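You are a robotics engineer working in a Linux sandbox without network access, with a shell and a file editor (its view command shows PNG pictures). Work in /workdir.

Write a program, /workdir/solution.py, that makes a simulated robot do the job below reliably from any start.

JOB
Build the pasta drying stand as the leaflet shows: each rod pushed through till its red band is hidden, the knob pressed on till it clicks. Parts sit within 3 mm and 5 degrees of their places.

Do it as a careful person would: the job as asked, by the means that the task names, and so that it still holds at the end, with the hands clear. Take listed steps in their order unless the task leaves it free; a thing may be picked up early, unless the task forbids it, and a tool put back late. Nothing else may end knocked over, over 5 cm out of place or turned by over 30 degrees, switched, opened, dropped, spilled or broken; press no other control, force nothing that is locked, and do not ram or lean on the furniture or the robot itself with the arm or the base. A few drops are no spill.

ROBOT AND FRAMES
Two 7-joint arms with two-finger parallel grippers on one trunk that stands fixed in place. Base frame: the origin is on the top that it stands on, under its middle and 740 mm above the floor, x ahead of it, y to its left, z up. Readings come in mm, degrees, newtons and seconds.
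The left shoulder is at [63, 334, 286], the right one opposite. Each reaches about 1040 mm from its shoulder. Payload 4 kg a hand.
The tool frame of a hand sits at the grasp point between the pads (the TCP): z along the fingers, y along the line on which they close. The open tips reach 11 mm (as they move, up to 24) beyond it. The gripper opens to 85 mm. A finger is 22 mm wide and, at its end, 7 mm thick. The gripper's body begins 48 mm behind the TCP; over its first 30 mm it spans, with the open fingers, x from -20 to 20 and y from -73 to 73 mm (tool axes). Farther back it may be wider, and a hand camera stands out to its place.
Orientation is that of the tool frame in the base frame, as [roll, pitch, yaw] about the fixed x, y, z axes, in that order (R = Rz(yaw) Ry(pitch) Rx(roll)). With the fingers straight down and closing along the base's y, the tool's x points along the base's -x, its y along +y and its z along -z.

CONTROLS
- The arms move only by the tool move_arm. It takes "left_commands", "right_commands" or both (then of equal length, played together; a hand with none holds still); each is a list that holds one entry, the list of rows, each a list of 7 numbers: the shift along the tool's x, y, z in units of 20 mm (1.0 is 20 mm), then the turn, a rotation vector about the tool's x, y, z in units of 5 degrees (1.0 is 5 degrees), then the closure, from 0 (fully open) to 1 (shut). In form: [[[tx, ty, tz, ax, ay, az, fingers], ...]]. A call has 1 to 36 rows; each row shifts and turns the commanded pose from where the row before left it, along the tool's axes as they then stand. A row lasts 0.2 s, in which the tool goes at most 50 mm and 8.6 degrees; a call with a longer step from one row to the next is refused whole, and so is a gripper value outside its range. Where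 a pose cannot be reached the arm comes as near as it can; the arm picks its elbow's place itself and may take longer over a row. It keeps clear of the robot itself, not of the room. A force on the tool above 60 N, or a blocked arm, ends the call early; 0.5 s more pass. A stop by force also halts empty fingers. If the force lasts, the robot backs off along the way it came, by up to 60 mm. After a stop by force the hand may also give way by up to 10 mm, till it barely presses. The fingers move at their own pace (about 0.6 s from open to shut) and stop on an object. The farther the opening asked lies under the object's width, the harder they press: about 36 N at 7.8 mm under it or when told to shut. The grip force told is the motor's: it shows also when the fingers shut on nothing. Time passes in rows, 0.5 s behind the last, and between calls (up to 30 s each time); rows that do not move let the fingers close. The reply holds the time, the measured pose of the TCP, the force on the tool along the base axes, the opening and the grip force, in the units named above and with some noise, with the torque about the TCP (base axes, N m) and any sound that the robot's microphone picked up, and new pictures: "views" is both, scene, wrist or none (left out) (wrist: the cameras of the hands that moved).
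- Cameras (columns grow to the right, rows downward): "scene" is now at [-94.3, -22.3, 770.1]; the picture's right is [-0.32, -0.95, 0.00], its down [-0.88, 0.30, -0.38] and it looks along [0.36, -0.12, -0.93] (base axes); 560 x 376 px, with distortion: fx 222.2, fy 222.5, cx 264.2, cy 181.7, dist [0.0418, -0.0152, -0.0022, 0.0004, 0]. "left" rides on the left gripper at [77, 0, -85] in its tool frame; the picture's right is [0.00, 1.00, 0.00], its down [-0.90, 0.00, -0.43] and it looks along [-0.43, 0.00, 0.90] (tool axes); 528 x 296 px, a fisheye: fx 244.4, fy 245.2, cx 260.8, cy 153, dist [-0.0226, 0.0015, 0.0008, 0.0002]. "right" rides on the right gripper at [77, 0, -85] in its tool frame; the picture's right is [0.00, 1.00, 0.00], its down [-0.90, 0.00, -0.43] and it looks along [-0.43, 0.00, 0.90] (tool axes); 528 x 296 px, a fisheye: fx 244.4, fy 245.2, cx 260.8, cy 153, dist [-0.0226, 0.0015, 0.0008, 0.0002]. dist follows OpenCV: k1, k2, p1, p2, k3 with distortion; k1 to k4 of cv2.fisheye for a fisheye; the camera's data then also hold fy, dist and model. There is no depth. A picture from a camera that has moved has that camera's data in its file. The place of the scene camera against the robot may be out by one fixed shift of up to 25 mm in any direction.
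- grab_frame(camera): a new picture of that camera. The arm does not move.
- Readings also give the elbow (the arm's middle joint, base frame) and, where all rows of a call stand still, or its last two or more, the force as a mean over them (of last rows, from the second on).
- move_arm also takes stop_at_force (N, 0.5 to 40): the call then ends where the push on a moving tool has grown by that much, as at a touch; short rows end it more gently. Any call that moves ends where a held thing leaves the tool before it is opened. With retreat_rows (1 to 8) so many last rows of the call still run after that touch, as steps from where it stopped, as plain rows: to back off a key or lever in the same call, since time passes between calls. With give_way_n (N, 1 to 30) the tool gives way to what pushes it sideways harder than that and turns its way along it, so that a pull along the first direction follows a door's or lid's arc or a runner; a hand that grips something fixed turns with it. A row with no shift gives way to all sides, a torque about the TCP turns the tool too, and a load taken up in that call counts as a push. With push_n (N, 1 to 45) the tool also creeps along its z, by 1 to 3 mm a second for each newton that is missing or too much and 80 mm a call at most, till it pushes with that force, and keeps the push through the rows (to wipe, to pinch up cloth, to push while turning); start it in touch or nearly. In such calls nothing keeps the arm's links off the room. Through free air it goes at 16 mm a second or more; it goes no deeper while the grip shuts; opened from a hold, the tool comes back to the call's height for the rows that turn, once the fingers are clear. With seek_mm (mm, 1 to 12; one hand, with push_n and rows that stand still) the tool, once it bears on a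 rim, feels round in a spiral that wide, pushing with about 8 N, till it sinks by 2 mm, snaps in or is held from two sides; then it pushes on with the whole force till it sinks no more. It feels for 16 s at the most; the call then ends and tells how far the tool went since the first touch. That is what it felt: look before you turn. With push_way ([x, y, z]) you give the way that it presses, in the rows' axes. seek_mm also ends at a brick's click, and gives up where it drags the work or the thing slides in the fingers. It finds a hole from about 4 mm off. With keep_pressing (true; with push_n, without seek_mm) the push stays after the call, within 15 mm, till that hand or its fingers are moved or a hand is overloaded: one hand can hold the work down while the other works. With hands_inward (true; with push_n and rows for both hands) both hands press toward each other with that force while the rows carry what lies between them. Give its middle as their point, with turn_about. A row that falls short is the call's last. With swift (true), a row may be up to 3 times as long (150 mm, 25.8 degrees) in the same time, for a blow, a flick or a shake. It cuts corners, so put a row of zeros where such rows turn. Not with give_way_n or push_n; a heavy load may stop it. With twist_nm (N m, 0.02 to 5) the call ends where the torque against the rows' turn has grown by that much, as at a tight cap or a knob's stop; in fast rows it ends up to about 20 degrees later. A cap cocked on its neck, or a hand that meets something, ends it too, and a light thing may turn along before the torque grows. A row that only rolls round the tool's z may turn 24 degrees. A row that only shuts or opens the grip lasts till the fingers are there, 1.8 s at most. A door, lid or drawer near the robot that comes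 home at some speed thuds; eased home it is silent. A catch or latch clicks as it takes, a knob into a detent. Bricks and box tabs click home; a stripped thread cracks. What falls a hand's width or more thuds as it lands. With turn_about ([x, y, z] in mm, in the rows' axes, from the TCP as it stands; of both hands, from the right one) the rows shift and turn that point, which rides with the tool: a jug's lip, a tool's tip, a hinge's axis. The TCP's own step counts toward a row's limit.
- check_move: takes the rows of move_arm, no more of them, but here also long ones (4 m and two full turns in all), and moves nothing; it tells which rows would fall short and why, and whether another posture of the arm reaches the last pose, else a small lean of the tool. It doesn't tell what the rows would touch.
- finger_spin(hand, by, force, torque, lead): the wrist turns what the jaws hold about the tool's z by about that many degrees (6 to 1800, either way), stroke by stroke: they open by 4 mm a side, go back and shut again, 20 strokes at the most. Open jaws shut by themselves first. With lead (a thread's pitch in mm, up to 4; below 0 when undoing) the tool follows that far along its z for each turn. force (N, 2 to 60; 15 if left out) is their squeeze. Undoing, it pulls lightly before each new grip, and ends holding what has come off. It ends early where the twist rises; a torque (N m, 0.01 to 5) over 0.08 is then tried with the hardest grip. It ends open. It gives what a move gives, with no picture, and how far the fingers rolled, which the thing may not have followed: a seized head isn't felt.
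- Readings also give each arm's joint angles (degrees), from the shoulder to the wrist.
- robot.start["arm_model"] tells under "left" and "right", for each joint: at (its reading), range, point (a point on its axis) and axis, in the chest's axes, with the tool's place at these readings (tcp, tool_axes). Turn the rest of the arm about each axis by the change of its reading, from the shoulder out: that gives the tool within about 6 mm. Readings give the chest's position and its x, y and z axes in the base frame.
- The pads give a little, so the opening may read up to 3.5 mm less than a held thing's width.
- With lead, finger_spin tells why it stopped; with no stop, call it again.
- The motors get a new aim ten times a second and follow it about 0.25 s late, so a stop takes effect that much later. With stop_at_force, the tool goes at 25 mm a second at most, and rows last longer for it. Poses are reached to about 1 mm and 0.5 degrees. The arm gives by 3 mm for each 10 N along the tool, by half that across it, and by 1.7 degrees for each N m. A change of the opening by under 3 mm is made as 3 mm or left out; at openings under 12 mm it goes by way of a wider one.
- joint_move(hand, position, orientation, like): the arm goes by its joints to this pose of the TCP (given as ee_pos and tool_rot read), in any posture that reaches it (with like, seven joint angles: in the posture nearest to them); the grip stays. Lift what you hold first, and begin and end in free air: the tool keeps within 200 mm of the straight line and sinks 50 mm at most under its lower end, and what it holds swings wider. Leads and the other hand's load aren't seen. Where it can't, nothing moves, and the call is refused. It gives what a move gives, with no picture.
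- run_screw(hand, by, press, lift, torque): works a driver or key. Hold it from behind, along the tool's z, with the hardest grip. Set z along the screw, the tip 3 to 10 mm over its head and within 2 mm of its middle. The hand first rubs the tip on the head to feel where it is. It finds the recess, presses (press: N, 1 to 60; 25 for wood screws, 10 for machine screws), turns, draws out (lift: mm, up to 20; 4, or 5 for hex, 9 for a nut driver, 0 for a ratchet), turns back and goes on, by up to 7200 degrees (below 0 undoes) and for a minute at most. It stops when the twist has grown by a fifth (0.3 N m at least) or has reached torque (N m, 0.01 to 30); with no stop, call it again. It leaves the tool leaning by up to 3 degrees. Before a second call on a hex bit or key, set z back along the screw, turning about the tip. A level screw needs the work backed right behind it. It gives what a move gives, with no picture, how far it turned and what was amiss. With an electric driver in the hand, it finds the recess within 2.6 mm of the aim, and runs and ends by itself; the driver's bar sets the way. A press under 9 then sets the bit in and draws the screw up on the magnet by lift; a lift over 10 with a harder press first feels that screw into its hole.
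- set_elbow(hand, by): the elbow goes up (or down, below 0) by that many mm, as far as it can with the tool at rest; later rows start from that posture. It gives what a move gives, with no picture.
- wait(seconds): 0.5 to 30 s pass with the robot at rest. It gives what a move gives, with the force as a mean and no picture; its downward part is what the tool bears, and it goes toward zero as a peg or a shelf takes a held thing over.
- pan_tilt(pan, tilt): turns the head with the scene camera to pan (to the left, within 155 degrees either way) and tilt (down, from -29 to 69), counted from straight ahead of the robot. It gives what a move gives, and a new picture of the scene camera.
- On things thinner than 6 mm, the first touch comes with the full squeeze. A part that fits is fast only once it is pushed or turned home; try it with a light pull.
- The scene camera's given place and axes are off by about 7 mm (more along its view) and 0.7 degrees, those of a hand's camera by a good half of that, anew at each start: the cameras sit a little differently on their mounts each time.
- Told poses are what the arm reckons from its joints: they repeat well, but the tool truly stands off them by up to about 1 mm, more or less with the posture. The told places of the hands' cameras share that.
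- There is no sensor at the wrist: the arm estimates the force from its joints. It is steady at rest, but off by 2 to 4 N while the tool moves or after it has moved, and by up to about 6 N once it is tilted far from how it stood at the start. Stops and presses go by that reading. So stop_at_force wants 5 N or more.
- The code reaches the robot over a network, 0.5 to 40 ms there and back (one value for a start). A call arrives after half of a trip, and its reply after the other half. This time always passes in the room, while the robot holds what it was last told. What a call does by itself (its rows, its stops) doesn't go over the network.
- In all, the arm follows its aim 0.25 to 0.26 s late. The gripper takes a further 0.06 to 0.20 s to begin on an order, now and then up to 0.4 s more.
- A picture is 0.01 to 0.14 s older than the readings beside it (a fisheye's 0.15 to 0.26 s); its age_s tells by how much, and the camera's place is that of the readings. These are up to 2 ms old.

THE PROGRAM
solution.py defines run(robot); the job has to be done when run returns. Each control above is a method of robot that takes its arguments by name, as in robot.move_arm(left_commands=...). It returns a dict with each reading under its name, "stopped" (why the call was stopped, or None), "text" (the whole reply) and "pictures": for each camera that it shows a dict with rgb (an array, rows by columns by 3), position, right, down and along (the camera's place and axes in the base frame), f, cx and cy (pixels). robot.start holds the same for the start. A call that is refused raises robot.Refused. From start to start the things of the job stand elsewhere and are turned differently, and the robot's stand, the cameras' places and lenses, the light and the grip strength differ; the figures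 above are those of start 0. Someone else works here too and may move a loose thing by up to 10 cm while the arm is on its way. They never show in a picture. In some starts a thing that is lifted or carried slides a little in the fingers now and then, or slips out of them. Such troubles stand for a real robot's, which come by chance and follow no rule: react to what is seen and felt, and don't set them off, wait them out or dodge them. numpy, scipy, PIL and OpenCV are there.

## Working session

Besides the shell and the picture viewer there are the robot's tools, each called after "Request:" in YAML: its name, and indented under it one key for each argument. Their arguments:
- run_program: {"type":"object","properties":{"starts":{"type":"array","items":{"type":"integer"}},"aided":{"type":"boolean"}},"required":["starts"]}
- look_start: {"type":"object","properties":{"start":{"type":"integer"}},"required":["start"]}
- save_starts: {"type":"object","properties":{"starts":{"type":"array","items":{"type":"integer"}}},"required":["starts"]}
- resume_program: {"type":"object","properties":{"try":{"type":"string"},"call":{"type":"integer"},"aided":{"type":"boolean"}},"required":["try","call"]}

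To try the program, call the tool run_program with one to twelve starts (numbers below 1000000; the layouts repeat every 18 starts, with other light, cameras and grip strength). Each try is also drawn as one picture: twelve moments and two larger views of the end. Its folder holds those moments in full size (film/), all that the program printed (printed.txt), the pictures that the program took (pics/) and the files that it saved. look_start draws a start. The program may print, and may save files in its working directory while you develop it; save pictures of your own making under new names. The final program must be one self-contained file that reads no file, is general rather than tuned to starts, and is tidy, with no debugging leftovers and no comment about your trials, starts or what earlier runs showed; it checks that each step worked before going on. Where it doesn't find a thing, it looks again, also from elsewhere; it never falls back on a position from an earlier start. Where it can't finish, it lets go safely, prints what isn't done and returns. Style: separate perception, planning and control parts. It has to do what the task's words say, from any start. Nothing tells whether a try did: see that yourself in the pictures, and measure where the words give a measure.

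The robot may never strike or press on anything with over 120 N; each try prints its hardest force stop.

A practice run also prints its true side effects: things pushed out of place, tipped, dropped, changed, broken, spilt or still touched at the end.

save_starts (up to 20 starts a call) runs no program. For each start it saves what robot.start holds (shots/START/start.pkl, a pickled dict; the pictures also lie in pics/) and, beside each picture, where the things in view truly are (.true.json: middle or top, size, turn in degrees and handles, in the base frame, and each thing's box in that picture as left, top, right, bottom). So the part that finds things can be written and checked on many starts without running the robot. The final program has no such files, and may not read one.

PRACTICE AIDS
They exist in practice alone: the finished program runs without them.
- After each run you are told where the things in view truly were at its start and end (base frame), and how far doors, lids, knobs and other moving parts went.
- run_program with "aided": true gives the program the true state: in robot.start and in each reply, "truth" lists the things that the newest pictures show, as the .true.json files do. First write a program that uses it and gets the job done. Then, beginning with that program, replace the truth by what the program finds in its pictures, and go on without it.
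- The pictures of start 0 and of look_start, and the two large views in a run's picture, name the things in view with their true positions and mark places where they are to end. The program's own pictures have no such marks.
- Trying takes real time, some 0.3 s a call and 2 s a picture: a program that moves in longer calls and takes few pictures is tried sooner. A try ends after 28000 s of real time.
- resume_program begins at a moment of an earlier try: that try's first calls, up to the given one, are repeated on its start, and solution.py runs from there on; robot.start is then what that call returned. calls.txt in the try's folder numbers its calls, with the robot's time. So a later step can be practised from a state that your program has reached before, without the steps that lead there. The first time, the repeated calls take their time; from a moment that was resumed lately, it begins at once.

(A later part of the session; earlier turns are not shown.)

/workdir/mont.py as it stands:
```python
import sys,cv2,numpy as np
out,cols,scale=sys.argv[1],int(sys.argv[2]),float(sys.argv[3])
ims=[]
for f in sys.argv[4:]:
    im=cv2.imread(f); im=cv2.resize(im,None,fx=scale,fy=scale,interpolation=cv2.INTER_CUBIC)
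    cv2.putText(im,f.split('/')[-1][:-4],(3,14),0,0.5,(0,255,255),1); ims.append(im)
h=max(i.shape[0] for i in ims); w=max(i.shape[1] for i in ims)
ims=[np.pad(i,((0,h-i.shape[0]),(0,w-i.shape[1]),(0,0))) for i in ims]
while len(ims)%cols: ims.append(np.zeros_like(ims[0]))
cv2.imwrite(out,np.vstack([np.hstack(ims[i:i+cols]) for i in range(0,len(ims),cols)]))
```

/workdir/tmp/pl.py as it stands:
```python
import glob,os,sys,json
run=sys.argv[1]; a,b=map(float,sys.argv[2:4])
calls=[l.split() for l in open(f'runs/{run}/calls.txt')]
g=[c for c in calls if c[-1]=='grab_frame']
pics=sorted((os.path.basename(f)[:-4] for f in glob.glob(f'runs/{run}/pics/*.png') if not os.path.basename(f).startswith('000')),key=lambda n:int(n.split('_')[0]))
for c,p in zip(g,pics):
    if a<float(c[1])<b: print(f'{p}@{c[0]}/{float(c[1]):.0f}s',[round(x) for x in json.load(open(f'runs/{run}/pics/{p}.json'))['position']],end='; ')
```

View /workdir/tmp/m.png

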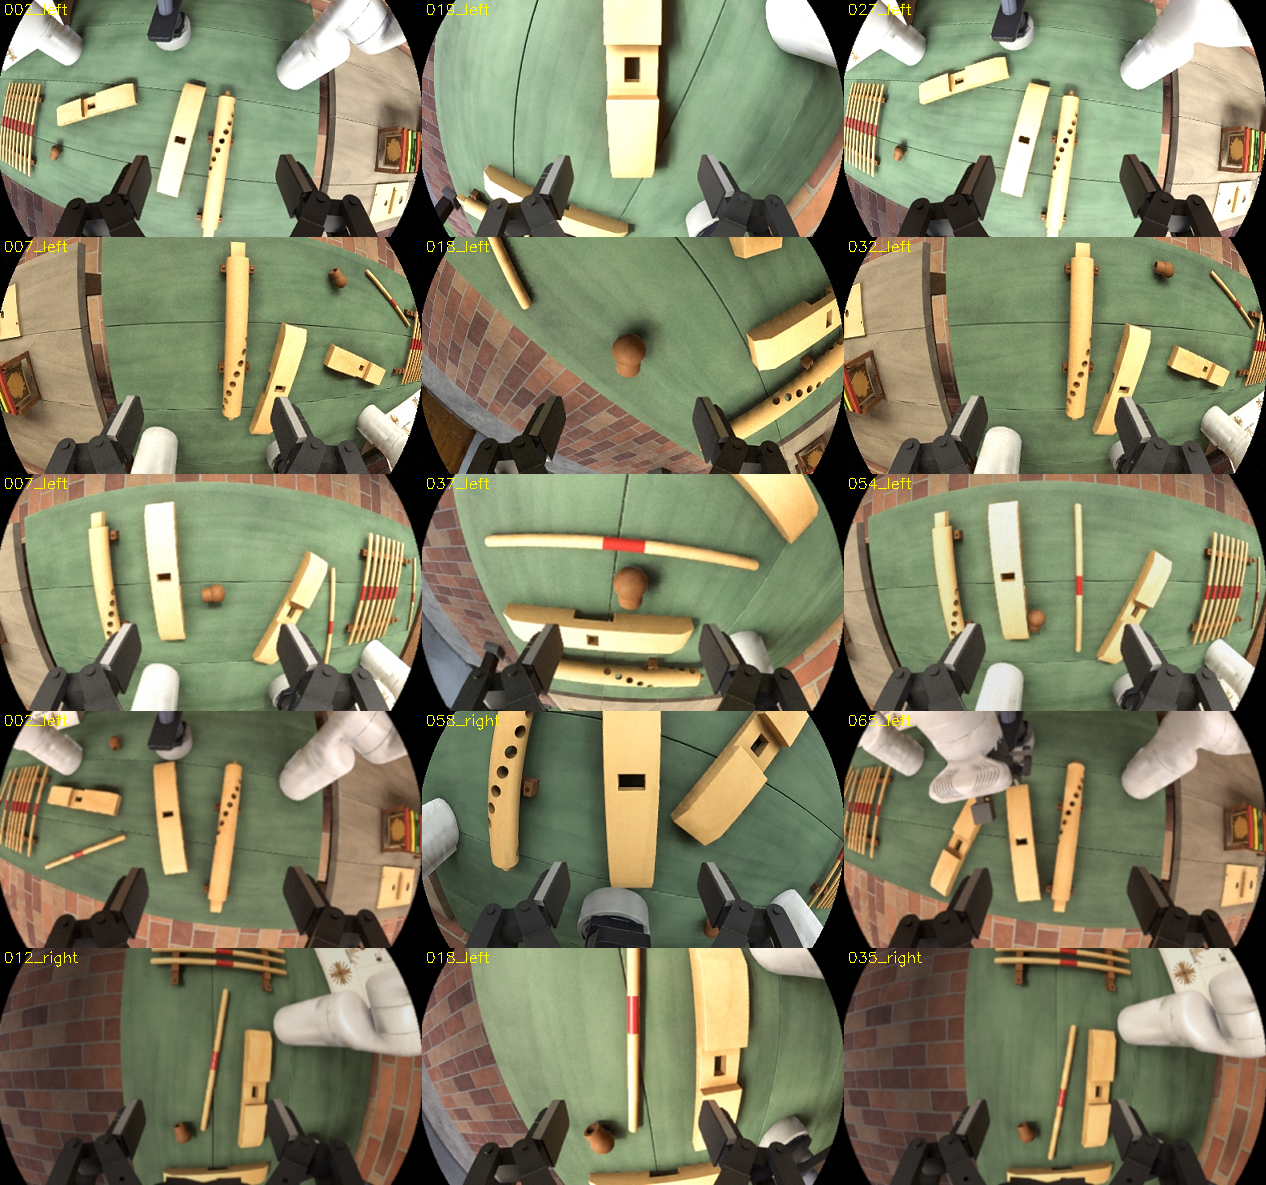

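Request:
run_program:
  starts: [240,241,242,245,246,270,288,248,251,257,261,262]

```text
start 240: the program ran to its end; ended at 948 s after 578 calls; force stops 0; side effects: none; picture: runs/057_start240/film.png
truly, at the start (base frame, mm): lower foot bar middle [193.0, -135.0, 15.0], turned 160.0 degrees; upper foot bar middle [276.0, 126.0, 15.0], turned 172.0 degrees; drilled post middle [219.0, 212.0, 27.0], turned 90.0 degrees; drying rod middle [225.0, -607.0, 18.0], turned 180.0 degrees; drying rod middle [225.0, -577.0, 18.0], turned 180.0 degrees; drying rod middle [225.0, -548.0, 18.0], turned 180.0 degrees; drying rod middle [225.0, -519.0, 18.0], turned 180.0 degrees; drying rod middle [241.0, -695.0, 6.0], turned -5.0 degrees; drying rod middle [225.0, -462.0, 18.0], turned 180.0 degrees; drying rod middle [225.0, -433.0, 18.0], turned 180.0 degrees; drying rod middle [225.0, -404.0, 18.0], turned 180.0 degrees; drying rod middle [242.0, -245.0, 6.0], turned -2.0 degrees; acorn knob middle [165.0, -21.0, 17.0], turned 155.0 degrees; leaflet middle [-110.0, -595.0, 133.0], turned 86.0 degrees
truly, at the end (base frame, mm): lower foot bar middle [277.0, -81.0, 15.0], turned 147.0 degrees; upper foot bar middle [277.0, -81.0, 15.0], turned -123.0 degrees; drilled post middle [277.0, -81.0, 174.0], turned -35.0 degrees; drying rod middle [276.0, -81.0, 291.0], turned 105.0 degrees; drying rod middle [277.0, -81.0, 251.0], turned 65.0 degrees; drying rod middle [277.0, -81.0, 271.0], turned 85.0 degrees; drying rod middle [277.0, -82.0, 231.0], turned 45.0 degrees; drying rod middle [277.0, -81.0, 311.0], turned -55.0 degrees; drying rod middle [277.0, -81.0, 211.0], turned 25.0 degrees; drying rod middle [278.0, -81.0, 191.0],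 turned 5.0 degrees; drying rod middle [277.0, -81.0, 171.0], turned -14.0 degrees; drying rod middle [277.0, -82.0, 151.0], turned 145.0 degrees; acorn knob middle [277.0, -81.0, 353.0], turned 3.0 degrees
At step 9: the rod does not go into its hole.
The stand is built.

start 241: the program ran to its end; ended at 953 s after 590 calls; force stops 0; side effects: none; picture: runs/057_start241/film.png
truly, at the start (base frame, mm): lower foot bar middle [171.0, -208.0, 15.0], turned 102.0 degrees; upper foot bar middle [212.0, 32.0, 15.0], turned -16.0 degrees; drilled post middle [219.0, 162.0, 27.0], turned 90.0 degrees; drying rod middle [247.0, -717.0, 6.0], turned 11.0 degrees; drying rod middle [225.0, -627.0, 18.0], turned 180.0 degrees; drying rod middle [225.0, -598.0, 18.0], turned 180.0 degrees; drying rod middle [225.0, -569.0, 18.0], turned 180.0 degrees; drying rod middle [225.0, -541.0, 18.0], turned 180.0 degrees; drying rod middle [225.0, -512.0, 18.0], turned 180.0 degrees; drying rod middle [225.0, -483.0, 18.0], turned 180.0 degrees; drying rod middle [225.0, -454.0, 18.0], turned 180.0 degrees; drying rod middle [225.0, -425.0, 18.0], turned 180.0 degrees; acorn knob middle [303.0, -194.0, 17.0], turned -13.0 degrees
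truly, at the end (base frame, mm): lower foot bar middle [278.0, -118.0, 15.0], turned 142.0 degrees; upper foot bar middle [278.0, -118.0, 15.0], turned 52.0 degrees; drilled post middle [278.0, -118.0, 174.0], turned -40.0 degrees; drying rod middle [278.0, -118.0, 291.0], turned -80.0 degrees; drying rod middle [278.0, -118.0, 271.0], turned 81.0 degrees; drying rod middle [278.0, -118.0, 251.0], turned 61.0 degrees; drying rod middle [278.0, -118.0, 231.0], turned 41.0 degrees; drying rod middle [277.0, -118.0, 311.0], turned 121.0 degrees; drying rod middle [277.0, -118.0, 211.0], turned 20.0 degrees; drying rod middle [277.0, -118.0, 191.0], turned 1.0 degrees; drying rod middle [278.0, -118.0, 171.0], turned -19.0 degrees; drying rod middle [278.0, -118.0, 151.0], turned -39.0 degrees; acorn knob middle [278.0, -118.0, 353.0], turned 135.0 degrees; brood frame middle [135.0, 711.0, 65.0], turned 90.0 degrees
At step 8: the rod did not come along.
The stand is built.

start 242: the program ran to its end; ended at 880 s after 545 calls; force stops 0; side effects: none; picture: runs/057_start242/film.png
truly, at the start (base frame, mm): lower foot bar middle [165.0, -232.0, 15.0], turned -1.0 degrees; upper foot bar middle [236.0, -2.0, 15.0], turned 134.0 degrees; drilled post middle [269.0, 162.0, 27.0], turned 90.0 degrees; drying rod middle [275.0, -657.0, 18.0], turned 180.0 degrees; drying rod middle [275.0, -627.0, 18.0], turned 180.0 degrees; drying rod middle [260.0, -754.0, 6.0], turned -153.0 degrees; drying rod middle [275.0, -569.0, 18.0], turned 180.0 degrees; drying rod middle [275.0, -541.0, 18.0], turned 180.0 degrees; drying rod middle [275.0, -512.0, 18.0], turned 180.0 degrees; drying rod middle [275.0, -483.0, 18.0], turned 180.0 degrees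; drying rod middle [275.0, -454.0, 18.0], turned 180.0 degrees; drying rod middle [293.0, -356.0, 6.0], turned 3.0 degrees; acorn knob middle [360.0, -150.0, 17.0], turned 90.0 degrees
truly, at the end (base frame, mm): lower foot bar middle [329.0, -197.0, 15.0], turned 124.0 degrees; upper foot bar middle [329.0, -197.0, 15.0], turned -146.0 degrees; drilled post middle [329.0, -197.0, 174.0], turned -58.0 degrees; drying rod middle [328.0, -197.0, 291.0], turned 83.0 degrees; drying rod middle [329.0, -198.0, 271.0], turned 63.0 degrees; drying rod middle [328.0, -197.0, 311.0], turned -78.0 degrees; drying rod middle [329.0, -198.0, 251.0], turned 42.0 degrees; drying rod middle [329.0, -197.0, 231.0], turned 23.0 degrees; drying rod middle [329.0, -197.0, 211.0], turned 2.0 degrees; drying rod middle [328.0, -197.0, 191.0], turned -17.0 degrees; drying rod middle [329.0, -197.0, 171.0], turned -37.0 degrees; drying rod middle [329.0, -197.0, 151.0], turned 122.0 degrees; acorn knob middle [329.0, -197.0, 353.0], turned -8.0 degrees
The stand is built.

start 245: the program ran to its end; ended at 1036 s after 607 calls; force stops 0; side effects: none; picture: runs/057_start245/film.png
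truly, at the start (base frame, mm): lower foot bar middle [77.0, -161.0, 15.0], turned 31.0 degrees; upper foot bar middle [196.0, 37.0, 15.0], turned -4.0 degrees; drilled post middle [219.0, 162.0, 27.0], turned 90.0 degrees; drying rod middle [245.0, -739.0, 6.0], turned 167.0 degrees; drying rod middle [201.0, -657.0, 18.0], turned 0.0 degrees; drying rod middle [225.0, -598.0, 18.0], turned 180.0 degrees; drying rod middle [225.0, -569.0, 18.0], turned 180.0 degrees; drying rod middle [225.0, -541.0, 18.0], turned 180.0 degrees; drying rod middle [225.0, -512.0, 18.0], turned 180.0 degrees; drying rod middle [225.0, -483.0, 18.0], turned 180.0 degrees; drying rod middle [225.0, -454.0, 18.0], turned 180.0 degrees; drying rod middle [225.0, -425.0, 18.0], turned 180.0 degrees; acorn knob middle [239.0, -367.0, 17.0], turned -92.0 degrees
truly, at the end (base frame, mm): lower foot bar middle [280.0, -97.0, 15.0], turned 145.0 degrees; upper foot bar middle [280.0, -97.0, 15.0], turned -125.0 degrees; drilled post middle [280.0, -97.0, 174.0], turned -37.0 degrees; drying rod middle [280.0, -97.0, 291.0], turned -78.0 degrees; drying rod middle [281.0, -98.0, 311.0], turned 123.0 degrees; drying rod middle [280.0, -96.0, 271.0], turned 83.0 degrees; drying rod middle [281.0, -97.0, 251.0], turned 63.0 degrees; drying rod middle [280.0, -97.0, 231.0], turned 43.0 degrees; drying rod middle [280.0, -97.0, 211.0], turned 23.0 degrees; drying rod middle [280.0, -97.0, 191.0], turned 3.0 degrees; drying rod middle [280.0, -97.0, 171.0], turned -17.0 degrees; drying rod middle [280.0, -97.0, 151.0], turned -37.0 degrees; acorn knob middle [280.0, -97.0, 353.0], turned -43.0 degrees; brood frame middle [135.0, 711.0, 65.0], turned 90.0 degrees
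At step 1: the lower foot bar did not come along.
At step 1: something lies where the lower foot bar is to go.
At step 11: the rod did not come along.
At step 11: the fingers met something at the rod.
The stand is built.

start 246: the program ran to its end; ended at 879 s after 515 calls; force stops 0; side effects: none; picture: runs/057_start246/film.png
truly, at the start (base frame, mm): lower foot bar middle [104.0, -227.0, 15.0], turned 2.0 degrees; upper foot bar middle [288.0, -36.0, 15.0], turned -119.0 degrees; drilled post middle [219.0, 162.0, 27.0], turned 90.0 degrees; drying rod middle [228.0, -734.0, 6.0], turned -173.0 degrees; drying rod middle [225.0, -627.0, 18.0], turned 180.0 degrees; drying rod middle [225.0, -598.0, 18.0], turned 180.0 degrees; drying rod middle [225.0, -569.0, 18.0], turned 180.0 degrees; drying rod middle [225.0, -541.0, 18.0], turned 180.0 degrees; drying rod middle [225.0, -512.0, 18.0], turned 180.0 degrees; drying rod middle [225.0, -483.0, 18.0], turned 180.0 degrees; drying rod middle [225.0, -454.0, 18.0], turned 180.0 degrees; drying rod middle [225.0, -425.0, 18.0], turned 180.0 degrees; acorn knob middle [357.0, -311.0, 17.0], turned -39.0 degrees
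truly, at the end (base frame, mm): lower foot bar middle [266.0, -84.0, 15.0], turned 148.0 degrees; upper foot bar middle [266.0, -84.0, 15.0], turned 58.0 degrees; drilled post middle [266.0, -84.0, 174.0], turned -34.0 degrees; drying rod middle [266.0, -83.0, 311.0], turned 127.0 degrees; drying rod middle [266.0, -84.0, 291.0], turned 106.0 degrees; drying rod middle [266.0, -84.0, 271.0], turned 86.0 degrees; drying rod middle [266.0, -84.0, 251.0], turned 66.0 degrees; drying rod middle [265.0, -84.0, 231.0], turned 47.0 degrees; drying rod middle [265.0, -84.0, 211.0], turned 27.0 degrees; drying rod middle [266.0, -83.0, 191.0], turned 7.0 degrees; drying rod middle [265.0, -83.0, 171.0], turned -13.0 degrees; drying rod middle [265.0, -83.0, 151.0], turned -34.0 degrees; acorn knob middle [266.0, -84.0, 353.0], turned -41.0 degrees; brood frame middle [135.0, 711.0, 65.0], turned 90.0 degrees
The stand is built.

start 270: the program ran to its end; ended at 957 s after 565 calls; force stops 0; side effects: none; picture: runs/057_start270/film.png
truly, at the start (base frame, mm): lower foot bar middle [212.0, -261.0, 15.0], turned 124.0 degrees; upper foot bar middle [192.0, -4.0, 15.0], turned -40.0 degrees; drilled post middle [319.0, 162.0, 27.0], turned 90.0 degrees; drying rod middle [325.0, -657.0, 18.0], turned 180.0 degrees; drying rod middle [246.0, -760.0, 6.0], turned 156.0 degrees; drying rod middle [325.0, -598.0, 18.0], turned 180.0 degrees; drying rod middle [325.0, -569.0, 18.0], turned 180.0 degrees; drying rod middle [325.0, -541.0, 18.0], turned 180.0 degrees; drying rod middle [325.0, -512.0, 18.0], turned 180.0 degrees; drying rod middle [325.0, -483.0, 18.0], turned 180.0 degrees; drying rod middle [325.0, -454.0, 18.0], turned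 180.0 degrees; drying rod middle [423.0, -293.0, 6.0], turned -65.0 degrees; acorn knob middle [409.0, 70.0, 17.0], turned 48.0 degrees
truly, at the end (base frame, mm): lower foot bar middle [360.0, -138.0, 15.0], turned 128.0 degrees; upper foot bar middle [360.0, -138.0, 15.0], turned 38.0 degrees; drilled post middle [360.0, -138.0, 174.0], turned 126.0 degrees; drying rod middle [360.0, -137.0, 291.0], turned 87.0 degrees; drying rod middle [360.0, -137.0, 311.0], turned -73.0 degrees; drying rod middle [361.0, -138.0, 271.0], turned 66.0 degrees; drying rod middle [361.0, -138.0, 251.0], turned 47.0 degrees; drying rod middle [361.0, -137.0, 231.0], turned 27.0 degrees; drying rod middle [362.0, -137.0, 211.0], turned 6.0 degrees; drying rod middle [361.0, -138.0, 191.0], turned -13.0 degrees; drying rod middle [361.0, -138.0, 171.0], turned -34.0 degrees; drying rod middle [362.0, -139.0, 151.0], turned 126.0 degrees; acorn knob middle [360.0, -138.0, 353.0], turned 145.0 degrees; brood frame middle [235.0, 711.0, 65.0], turned 90.0 degrees
The stand is built.

start 288: the program ran to its end; ended at 1022 s after 604 calls; force stops 0; side effects: none; picture: runs/057_start288/film.png
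truly, at the start (base frame, mm): lower foot bar middle [212.0, -261.0, 15.0], turned 124.0 degrees; upper foot bar middle [192.0, -4.0, 15.0], turned -40.0 degrees; drilled post middle [319.0, 162.0, 27.0], turned 90.0 degrees; drying rod middle [325.0, -657.0, 18.0], turned 180.0 degrees; drying rod middle [246.0, -760.0, 6.0], turned 156.0 degrees; drying rod middle [325.0, -598.0, 18.0], turned 180.0 degrees; drying rod middle [325.0, -569.0, 18.0], turned 180.0 degrees; drying rod middle [325.0, -541.0, 18.0], turned 180.0 degrees; drying rod middle [325.0, -512.0, 18.0], turned 180.0 degrees; drying rod middle [325.0, -483.0, 18.0], turned 180.0 degrees; drying rod middle [325.0, -454.0, 18.0], turned 180.0 degrees; drying rod middle [423.0, -293.0, 6.0], turned -65.0 degrees; acorn knob middle [409.0, 70.0, 17.0], turned 48.0 degrees
truly, at the end (base frame, mm): lower foot bar middle [363.0, -162.0, 15.0], turned 128.0 degrees; upper foot bar middle [363.0, -162.0, 15.0], turned -142.0 degrees; drilled post middle [363.0, -162.0, 174.0], turned 126.0 degrees; drying rod middle [363.0, -162.0, 291.0], turned 87.0 degrees; drying rod middle [364.0, -162.0, 311.0], turned 106.0 degrees; drying rod middle [364.0, -161.0, 271.0], turned 67.0 degrees; drying rod middle [363.0, -163.0, 251.0], turned 46.0 degrees; drying rod middle [363.0, -162.0, 231.0], turned 27.0 degrees; drying rod middle [363.0, -162.0, 211.0], turned 7.0 degrees; drying rod middle [363.0, -162.0, 191.0], turned -14.0 degrees; drying rod middle [363.0, -162.0, 171.0], turned -34.0 degrees; drying rod middle [364.0, -163.0, 151.0], turned 126.0 degrees; acorn knob middle [363.0, -162.0, 353.0], turned 150.0 degrees; brood frame middle [235.0, 711.0, 65.0], turned 90.0 degrees
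At step 1: the rod is not where it was.
At step 2: the upper foot bar does not lie in the fingers as it should.
The stand is built.

start 248: the program ran to its end; ended at 1030 s after 579 calls; force stops 0; side effects: none; picture: runs/057_start248/film.png
truly, at the start (base frame, mm): lower foot bar middle [182.0, -241.0, 15.0], turned 107.0 degrees; upper foot bar middle [273.0, 92.0, 15.0], turned 4.0 degrees; drilled post middle [219.0, 162.0, 27.0], turned 90.0 degrees; drying rod middle [109.0, -761.0, 6.0], turned -177.0 degrees; drying rod middle [225.0, -626.0, 18.0], turned -180.0 degrees; drying rod middle [225.0, -597.0, 18.0], turned -180.0 degrees; drying rod middle [225.0, -568.0, 18.0], turned -180.0 degrees; drying rod middle [225.0, -541.0, 18.0], turned 180.0 degrees; drying rod middle [225.0, -512.0, 18.0], turned 180.0 degrees; drying rod middle [338.0, -193.0, 6.0], turned 106.0 degrees; drying rod middle [225.0, -454.0, 18.0], turned 180.0 degrees; drying rod middle [225.0, -425.0, 18.0], turned 180.0 degrees; acorn knob middle [94.0, -44.0, 17.0], turned -131.0 degrees
truly, at the end (base frame, mm): lower foot bar middle [279.0, -193.0, 15.0], turned 130.0 degrees; upper foot bar middle [279.0, -193.0, 15.0], turned 40.0 degrees; drilled post middle [279.0, -193.0, 174.0], turned -52.0 degrees; drying rod middle [278.0, -193.0, 311.0], turned 108.0 degrees; drying rod middle [280.0, -194.0, 291.0], turned 88.0 degrees; drying rod middle [280.0, -194.0, 271.0], turned 68.0 degrees; drying rod middle [280.0, -193.0, 251.0], turned 48.0 degrees; drying rod middle [279.0, -193.0, 231.0], turned 29.0 degrees; drying rod middle [279.0, -193.0, 211.0], turned 9.0 degrees; drying rod middle [278.0, -193.0, 151.0], turned -52.0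 degrees; drying rod middle [280.0, -193.0, 191.0], turned -11.0 degrees; drying rod middle [279.0, -192.0, 171.0], turned -32.0 degrees; acorn knob middle [279.0, -193.0, 353.0], turned -36.0 degrees; brood frame middle [135.0, 711.0, 65.0], turned 90.0 degrees
At step 1: the left arm was stopped on its way (stopped in row 6 (left hand): the held thing left the tool; the commanded pose is now the measured one).
At step 1: the knob is not where it was.
The stand is built.

start 251: the program ran to its end; ended at 1244 s after 690 calls; force stops 0; side effects: none; picture: runs/057_start251/film.png
truly, at the start (base frame, mm): lower foot bar middle [187.0, -203.0, 15.0], turned 92.0 degrees; upper foot bar middle [348.0, -45.0, 15.0], turned 80.0 degrees; drilled post middle [219.0, 162.0, 27.0], turned 90.0 degrees; drying rod middle [173.0, -769.0, 6.0], turned 175.0 degrees; drying rod middle [225.0, -627.0, 18.0], turned 180.0 degrees; drying rod middle [225.0, -598.0, 18.0], turned 180.0 degrees; drying rod middle [225.0, -569.0, 18.0], turned 180.0 degrees; drying rod middle [261.0, -220.0, 6.0], turned -90.0 degrees; drying rod middle [225.0, -512.0, 18.0], turned 180.0 degrees; drying rod middle [225.0, -483.0, 18.0], turned 180.0 degrees; drying rod middle [225.0, -454.0, 18.0], turned 180.0 degrees; drying rod middle [225.0, -425.0, 18.0], turned 180.0 degrees; acorn knob middle [100.0, -220.0, 17.0], turned -52.0 degrees
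truly, at the end (base frame, mm): lower foot bar middle [235.0, -26.0, 15.0], turned 157.0 degrees; upper foot bar middle [235.0, -26.0, 15.0], turned -113.0 degrees; drilled post middle [235.0, -26.0, 174.0], turned -24.0 degrees; drying rod middle [235.0, -26.0, 311.0], turned 135.0 degrees; drying rod middle [235.0, -26.0, 291.0], turned 116.0 degrees; drying rod middle [235.0, -26.0, 271.0], turned 96.0 degrees; drying rod middle [235.0, -27.0, 251.0], turned 76.0 degrees; drying rod middle [234.0, -26.0, 151.0], turned -24.0 degrees; drying rod middle [234.0, -26.0, 231.0], turned 56.0 degrees; drying rod middle [234.0, -26.0, 211.0], turned 36.0 degrees; drying rod middle [235.0, -26.0, 191.0], turned 16.0 degrees; drying rod middle [234.0, -26.0, 171.0], turned -4.0 degrees; acorn knob middle [235.0, -26.0, 353.0], turned 29.0 degrees; brood frame middle [135.0, 711.0, 65.0], turned 90.0 degrees
At step 3: the post and its place cannot be made out.
At step 3: the post does not go into its mortise.
At step 12: the fingers missed the rod.
The stand is built.

start 257: the program ran to its end; ended at 816 s after 493 calls; force stops 0; side effects: none; picture: runs/057_start257/film.png
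truly, at the start (base frame, mm): lower foot bar middle [243.0, -50.0, 15.0], turned -112.0 degrees; upper foot bar middle [275.0, 164.0, 15.0], turned 4.0 degrees; drilled post middle [269.0, 262.0, 27.0], turned 90.0 degrees; drying rod middle [162.0, -658.0, 6.0], turned 22.0 degrees; drying rod middle [275.0, -527.0, 18.0], turned 180.0 degrees; drying rod middle [275.0, -498.0, 18.0], turned 180.0 degrees; drying rod middle [211.0, -468.0, 16.0], turned 0.0 degrees; drying rod middle [275.0, -441.0, 18.0], turned 180.0 degrees; drying rod middle [275.0, -412.0, 18.0], turned 180.0 degrees; drying rod middle [275.0, -383.0, 18.0], turned 180.0 degrees; drying rod middle [275.0, -354.0, 18.0], turned 180.0 degrees; drying rod middle [275.0, -325.0, 18.0], turned 180.0 degrees; acorn knob middle [335.0, -257.0, 17.0], turned -67.0 degrees
truly, at the end (base frame, mm): lower foot bar middle [302.0, -14.0, 15.0], turned -30.0 degrees; upper foot bar middle [302.0, -14.0, 15.0], turned -120.0 degrees; drilled post middle [302.0, -14.0, 174.0], turned -31.0 degrees; drying rod middle [302.0, -13.0, 311.0], turned -52.0 degrees; drying rod middle [303.0, -15.0, 271.0], turned 89.0 degrees; drying rod middle [303.0, -14.0, 251.0], turned 69.0 degrees; drying rod middle [303.0, -14.0, 291.0], turned -71.0 degrees; drying rod middle [302.0, -14.0, 231.0], turned 48.0 degrees; drying rod middle [302.0, -14.0, 211.0], turned 29.0 degrees; drying rod middle [302.0, -14.0, 191.0], turned 9.0 degrees; drying rod middle [301.0, -14.0, 171.0], turned -12.0 degrees; drying rod middle [302.0, -14.0, 151.0], turned -31.0 degrees; acorn knob middle [302.0, -14.0, 353.0], turned -39.0 degrees
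The stand is built.

start 261: the program ran to its end; ended at 971 s after 585 calls; force stops 0; side effects: none; picture: runs/057_start261/film.png
truly, at the start (base frame, mm): lower foot bar middle [232.0, 39.0, 15.0], turned -23.0 degrees; upper foot bar middle [314.0, 290.0, 15.0], turned -178.0 degrees; drilled post middle [269.0, 412.0, 27.0], turned 90.0 degrees; drying rod middle [253.0, -533.0, 6.0], turned -159.0 degrees; drying rod middle [184.0, -91.0, 6.0], turned -168.0 degrees; drying rod middle [275.0, -347.0, 18.0], turned -180.0 degrees; drying rod middle [275.0, -318.0, 18.0], turned -180.0 degrees; drying rod middle [275.0, -291.0, 18.0], turned 180.0 degrees; drying rod middle [275.0, -262.0, 18.0], turned 180.0 degrees; drying rod middle [275.0, -233.0, 18.0], turned 180.0 degrees; drying rod middle [275.0, -204.0, 18.0], turned 180.0 degrees; drying rod middle [275.0, -175.0, 18.0], turned 180.0 degrees; acorn knob middle [278.0, 203.0, 17.0], turned 99.0 degrees
truly, at the end (base frame, mm): lower foot bar middle [288.0, -20.0, 15.0], turned -29.0 degrees; upper foot bar middle [288.0, -20.0, 15.0], turned 61.0 degrees; drilled post middle [288.0, -20.0, 174.0], turned -30.0 degrees; drying rod middle [287.0, -21.0, 311.0], turned 130.0 degrees; drying rod middle [288.0, -20.0, 291.0], turned 110.0 degrees; drying rod middle [288.0, -20.0, 271.0], turned 90.0 degrees; drying rod middle [288.0, -20.0, 251.0], turned 70.0 degrees; drying rod middle [288.0, -20.0, 231.0], turned 50.0 degrees; drying rod middle [288.0, -20.0, 211.0], turned 30.0 degrees; drying rod middle [288.0, -20.0, 191.0], turned 10.0 degrees; drying rod middle [287.0, -20.0, 171.0], turned -10.0 degrees; drying rod middle [288.0, -20.0, 151.0], turned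 -30.0 degrees; acorn knob middle [288.0, -20.0, 353.0], turned 6.0 degrees
The stand is built.

start 262: the program ran to its end; ended at 982 s after 577 calls; force stops 0; side effects: none; picture: runs/057_start262/film.png
truly, at the start (base frame, mm): lower foot bar middle [359.0, -249.0, 15.0], turned 102.0 degrees; upper foot bar middle [181.0, 78.0, 15.0], turned 180.0 degrees; drilled post middle [219.0, 162.0, 27.0], turned 90.0 degrees; drying rod middle [225.0, -657.0, 18.0], turned 180.0 degrees; drying rod middle [126.0, -745.0, 6.0], turned -19.0 degrees; drying rod middle [225.0, -598.0, 18.0], turned 180.0 degrees; drying rod middle [225.0, -569.0, 18.0], turned 180.0 degrees; drying rod middle [225.0, -541.0, 18.0], turned 180.0 degrees; drying rod middle [225.0, -512.0, 18.0], turned 180.0 degrees; drying rod middle [64.0, -168.0, 6.0], turned -34.0 degrees; drying rod middle [247.0, -239.0, 6.0], turned -88.0 degrees; drying rod middle [225.0, -425.0, 18.0], turned 180.0 degrees; acorn knob middle [317.0, -68.0, 17.0], turned -120.0 degrees; leaflet middle [-166.0, -510.0, 133.0], turned 81.0 degrees
truly, at the end (base frame, mm): lower foot bar middle [272.0, -92.0, 15.0], turned 144.0 degrees; upper foot bar middle [272.0, -92.0, 15.0], turned 54.0 degrees; drilled post middle [272.0, -92.0, 174.0], turned -37.0 degrees; drying rod middle [271.0, -92.0, 291.0], turned 103.0 degrees; drying rod middle [271.0, -93.0, 311.0], turned -57.0 degrees; drying rod middle [272.0, -93.0, 271.0], turned 83.0 degrees; drying rod middle [272.0, -92.0, 251.0], turned 63.0 degrees; drying rod middle [271.0, -92.0, 211.0], turned 23.0 degrees; drying rod middle [272.0, -92.0, 191.0], turned 3.0 degrees; drying rod middle [272.0, -91.0, 151.0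], turned 143.0 degrees; drying rod middle [272.0, -91.0, 231.0], turned 43.0 degrees; drying rod middle [271.0, -92.0, 171.0], turned -17.0 degrees; acorn knob middle [272.0, -92.0, 353.0], turned 6.0 degrees; brood frame middle [135.0, 711.0, 65.0], turned 90.0 degrees
The stand is built.
```

```bash
cd /workdir; md5sum solution.py tmp/final_v7.py
```

```text
041eff1e476174988fafb6cc5d11cdb1  solution.py
041eff1e476174988fafb6cc5d11cdb1  tmp/final_v7.py
```

```bash
cd /workdir; python3 tmp/pl.py 057_start251 190 470; echo; ls runs/057_start251/film; echo; python3 tmp/pl.py 057_start240 520 640
```

```text
101_left@81/193s [172, 161, 206]; 107_left@87/201s [173, 162, 181]; 114_left@92/216s [295, 41, 288]; 116_right@94/221s [339, -161, 188]; 123_right@100/235s [78, -52, 237]; 139_left@114/274s [273, 130, 451]; 142_left@116/277s [303, 290, 381]; 144_left@118/281s [402, 228, 360]; 146_right@120/287s [269, -571, 449]; 148_right@122/291s [329, -281, 379]; 151_right@124/294s [399, -431, 359]; 153_left@126/309s [135, 124, 202]; 160_left@132/317s [136, 136, 178]; 165_left@137/326s [312, 24, 327]; 168_right@139/336s [141, 103, 189]; 170_right@141/340s [77, -47, 237]; 172_right@143/342s [77, -47, 237]; 176_left@147/348s [312, 26, 326]; 178_right@149/350s [77, 0, 188]; 183_right@153/359s [182, 126, 188]; 185_right@155/361s [182, 126, 189]; 189_left@159/367s [315, 26, 324]; 191_right@161/369s [184, 126, 188]; 194_right@163/374s [77, 2, 188]; 196_right@165/376s [77, 2, 188]; 209_left@177/403s [271, 130, 451]; 211_left@179/406s [301, 290, 381]; 213_left@181/410s [401, 230, 361]; 217_right@184/421s [270, -570, 450]; 219_right@186/425s [329, -280, 379]; 221_right@188/428s [399, -431, 359]; 224_left@190/441s [175, 88, 193]; 230_left@196/449s [176, 110, 173]; 232_left@198/455s [324,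 10, 288]; 237_right@202/466s [105, 67, 189]; 239_right@204/470s [90, -96, 237]; 
00_0s.png
01_69s.png
02_102s.png
03_150s.png
04_216s.png
05_310s.png
06_395s.png
07_553s.png
08_762s.png
09_989s.png
10_1098s.png
11_1244s.png

340_left@301/521s [165, -60, 276]; 343_left@304/523s [165, -60, 276]; 346_left@307/526s [165, -60, 276]; 350_left@311/532s [120, -107, 332]; 361_left@321/548s [165, -59, 296]; 363_right@323/552s [429, -550, 206]; 369_right@329/559s [428, -550, 184]; 371_right@331/563s [507, -435, 396]; 372_left@332/564s [165, -59, 296]; 374_right@334/565s [505, -441, 390]; 375_left@335/565s [165, -59, 296]; 377_right@337/566s [509, -440, 386]; 378_left@338/567s [165, -59, 296]; 390_left@349/589s [269, 130, 450]; 392_left@351/593s [300, 289, 380]; 394_left@353/597s [400, 229, 360]; 396_right@355/602s [271, -572, 449]; 398_right@357/606s [331, -281, 379]; 401_right@359/610s [399, -431, 359]; 403_left@361/621s [122, -56, 333]; 413_left@371/632s [166, -58, 296]; 417_right@375/638s [429, -580, 210]; 
```

View /workdir/runs/057_start251/film.png

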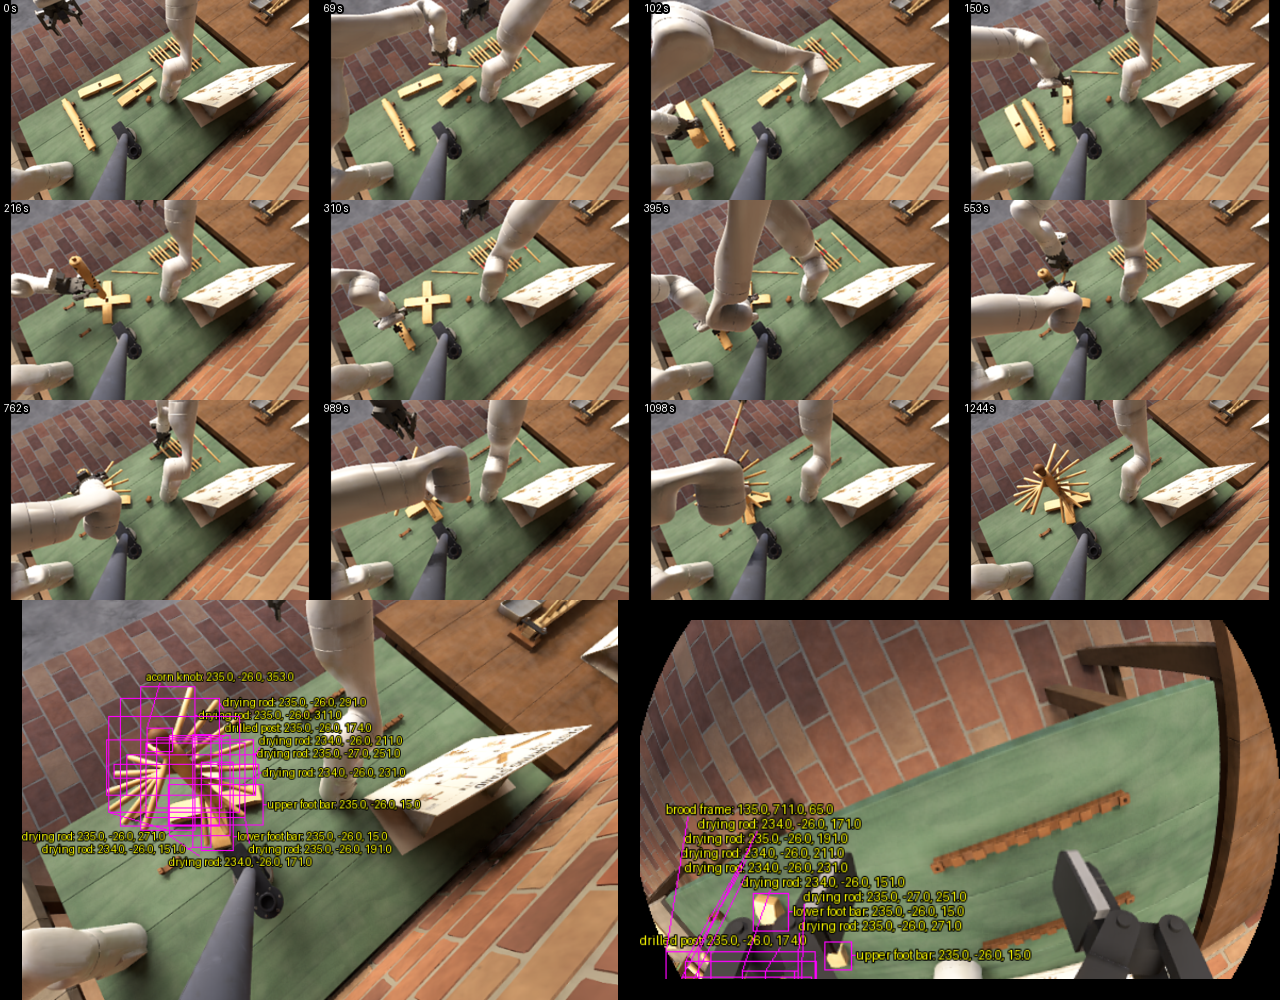

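```bash
cd /workdir; R=runs/057_start; python3 mont.py tmp/m.png 3 0.8 ${R}251/pics/{114_left,116_right,123_right,165_left,168_right,172_right,183_right,185_right,196_right}.png ${R}240/pics/{371_right,372_left,378_left}.png
```

```text
(no output)
```

View /workdir/tmp/m.png

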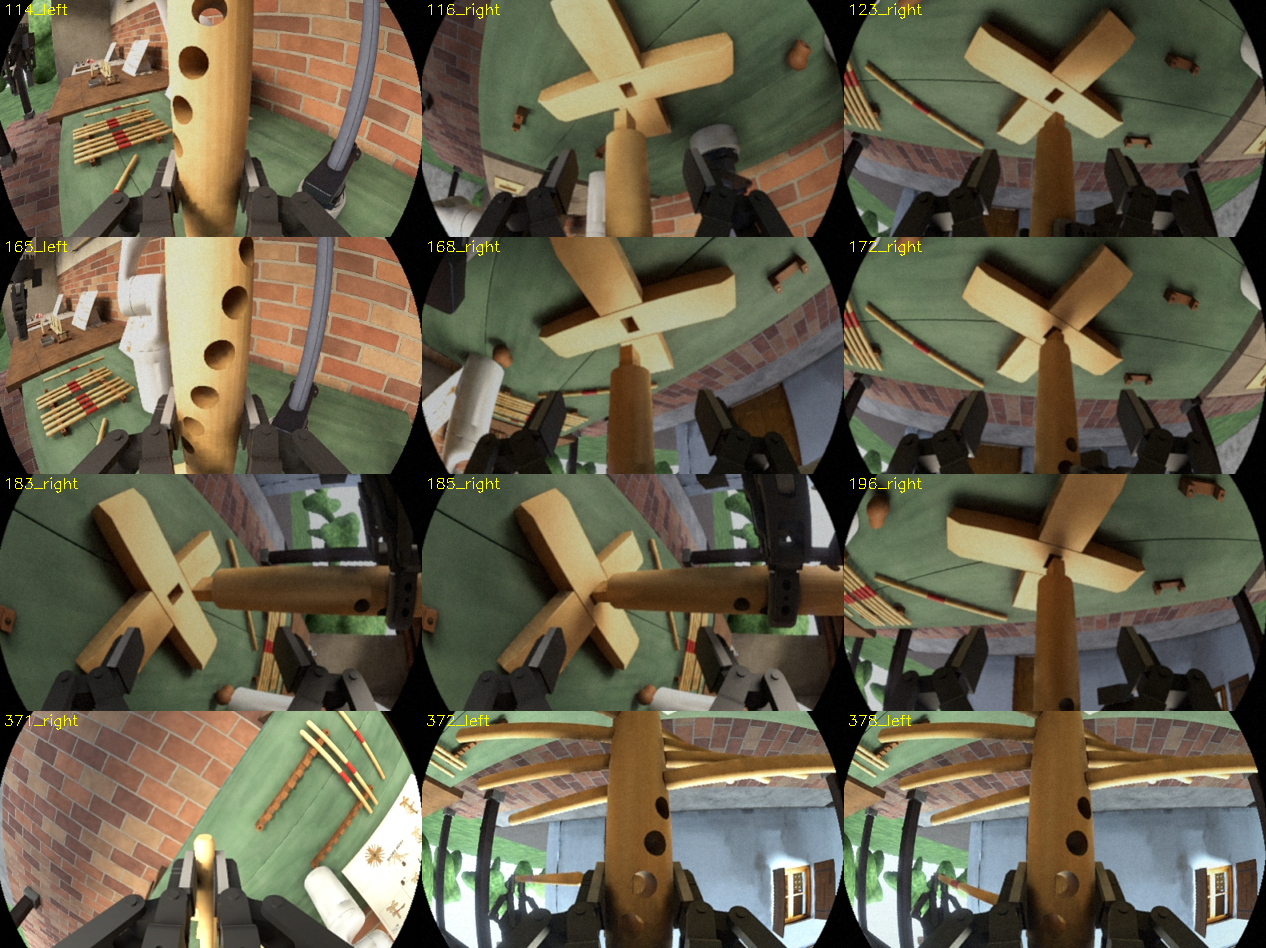

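```bash
cd /workdir; cat dev.py | cut -c1-220; ls -t tmp/*.py | head -12; cat runs/057_start251/pics/165_left.json; grep -n "class Post" -A48 src/b_parts.py
```

```text
import glob
_src=''.join(open(f).read() for f in sorted(glob.glob('/workdir/src/*.py')))
exec(compile(_src,'/workdir/tmp/all.py','exec'))
open('/workdir/tmp/all.py','w').write(_src)
import pickle,time
_out=[None]
import builtins
def print(*a,**k):
    if 'file' in k or 'runs' not in __import__('os').getcwd(): return builtins.print(*a,**k)
    _out[0]=_out[0] or open('log.txt','w'); builtins.print(*a,file=_out[0],flush=True)
    if str(a[0]).startswith(('At step','While','Not done','The ','LOST','INJECT')): builtins.print(*a)
def debug(*a): print(*[np.round(x,2) if isinstance(x,(float,np.floating,np.ndarray,tuple)) else x for x in a])
_log=[None]
def debug_reply(r):
    if 'runs' in __import__('os').getcwd():
        _log[0]=_log[0] or open('joints.txt','w')
        print(r['time'],r['left_ee_pos'],r['left_joint angles'],r['right_ee_pos'],r['right_joint angles'],r['left_gripper_width'],r['right_gripper_width'],(r['stopped'] or '')[:70],file=_log[0],flush=True)
        if r.get('truth'):
            t=r['truth']; t=t['things'] if isinstance(t,dict) else t
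            with open('truth.txt','a') as f: print(__import__('json').dumps([r['time'],[[x['name'],x.get('centre'),x.get('yaw'),x.get('tilt')] for x in t]]),file=f)
    for l in r['text'].split('\n'):
        if any(k in l.lower() for k in ('sound','click','thud','heard','crack')): print('  HEARD',l[:150],r['time'])
def d6(T): return np.r_[T[:3,3],rotation_vector(T[:3,:3])].round(2)
def sup(f,p): return ' '.join(f'{int(b)}/{int(a)}' for a,b in f.support[p] if a)
np.set_printoptions(precision=2,suppress=True,linewidth=170)
import sys,types,traceback
_m=types.ModuleType('sol'); _m.__dict__.update(globals()); sys.modules['sol']=_m
for _k,_v in list(globals().items()):
    if isinstance(_v,type) and _v.__module__ in (__name__,'builtins') and _v.__name__==_k and ('class '+_k) in _src: _v.__module__='sol'
def checkpoint(job,name):
    r=job.rig.robot; job.rig.robot=None; rd=job.rig.reading; job.rig.reading={k:v for k,v in rd.items() if k!='pictures'}
    pickle.dump(job,open(name+'.pkl','wb')); job.rig.robot=r
    print('== checkpoint',name,'time',rd['time'])
def restore(robot,path):
    job=pickle.load(open(path,'rb')); job.rig.robot=robot; return job

def debug_step(job):
    print('== step',len(job.world.built),'done at',job.rig.reading['time'],'cpu',round(time.process_time()))
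    if len(job.world.built) in (2,3,12,13): _dump(job,f'step{len(job.world.built)}')
_n=[0]
def _dump(job,name):
    r=job.rig.robot; job.rig.robot=None; rd=job.rig.reading; job.rig.reading={k:v for k,v in rd.items() if k!='pictures'}
    pickle.dump(job,open(name+'.pkl','wb')); job.rig.robot=r; job.rig.reading=rd
def debug_trouble(job):
    _n[0]+=1; print('== TROUBLE',_n[0],'at',job.rig.reading['time'])
    if _n[0]<7: _dump(job,f'trouble{_n[0]}')
tmp/final_v7.py
tmp/final.py
tmp/all.py
tmp/e1.py
tmp/t8.py
tmp/t7.py
tmp/pl.py
tmp/final_v6.py
tmp/t6.py
tmp/t5.py
tmp/t4.py
tmp/final_v5.py
{"position": [311.7, 24.3, 327.2], "right": [-0.5954, 0.8034, 0.0056], "down": [0.3405, 0.2587, -0.904], "along": [-0.7277, -0.5363, -0.4276], "f": 244.4, "cx": 260.8, "cy": 153.0, "fy": 245.2, "dist": [-0.0226, 0.0015, 0.0008, 0.0002], "model": "fisheye", "age_s": 0.211}148:class Post(Part):
149-    """The post: origin in its shoulder, z up it, x along the tenon's long side."""
150-
151-    name = "post"
152-    RADIUS, LENGTH, TENON, PIN, BORE = 19.0, 300.0, 28.0, 15.0, 6.25
153-    middle, width = 143.5 * Z, 2 * RADIUS
154-    capsules = [(0, 0, 12, 0, 0, 288, 20), (0, 0, -17, 0, 0, 0, 13), (0, 0, 300, 0, 0, 310, 6)]
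155-    holes = [frame((121.3 + 20 * i) * Z, heading(20 * i), Z) for i in range(9)]
156-    filled = 0                  # so many holes, from the bottom, have a rod in them
157-
158-    def outline(self, eye):
159-        top = self.LENGTH
160-        edges = cylinder_outline(self.RADIUS, 3, top - 5, eye, spacing=5.0)
161-        edges += [face_outline(self.RADIUS, 0, -1, eye)]
162-        edges += cylinder_outline(5.0, top + 2, top + 10, eye, spacing=2.0)
163-        tenon = [(-11.2, -self.TENON), (11.2, -self.TENON), (12, -20), (12, -2), (-12, -2), (-12, -20)]
164-        tenon = np.vstack(prism_outline(tenon, 7.0, eye, TIP, 3.0))
165-        tenon[:, 1] *= np.interp(tenon[:, 2], [-self.TENON, -20], [0.88, 1])
166-        edges.append(tenon[tenon[:, 2] < -3])
167-        around = ring(14)
168-        for hole, way in itertools.product(self.holes[self.filled:], (-1, 1)):
169-            axis, centre = way * hole[:3, 2], hole[:3, 3]
170-            if unit(eye - centre - self.RADIUS * axis) @ axis > 0.5:
171-                side = np.cross(Z, axis)
172-                radial = around[:, :1] * side + around[:, 1:2] * Z
173-                along = around[:, :1] * Z - around[:, 1:2] * side
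174-                depth = np.sqrt(self.RADIUS ** 2 - (self.BORE * around[:, :1]) ** 2)
175-                along = along + axis * self.BORE * around[:, :1] * around[:, 1:2] / depth
176-                edges.append(edge_rows(centre + self.BORE * radial + depth * axis, along,
177-                                       -radial, HOLLOW))
178-        return np.vstack(edges)
179-
180-
181-class Rod(Part):
182-    """A drying rod: origin in its middle, z along it."""
183-
184-    name = "rod"
185-    RADIUS, HALF, BAND, SLIVER = 6.0, 150.0, 18.8, 1.1
186-    width = 2 * RADIUS
187-    capsules = [(0, 0, -144, 0, 0, 144, 6)]
188-
189-    def outline(self, eye):
190-        edges = []
191-        front = np.array([heading(azimuth_of(eye) + turn) for turn in range(-36, 37, 18)])
192-        for way in (-1, 1):
193-            edges += cylinder_outline(self.RADIUS, way * 22, way * 143, eye)
194-            edges.append(edge_rows(self.RADIUS * front + way * self.BAND * Z, np.cross(Z, front),
195-                                   -way * Z, BAND))
196-            end_on = abs(unit(eye - way * self.HALF * Z)[2]) > 0.82
```

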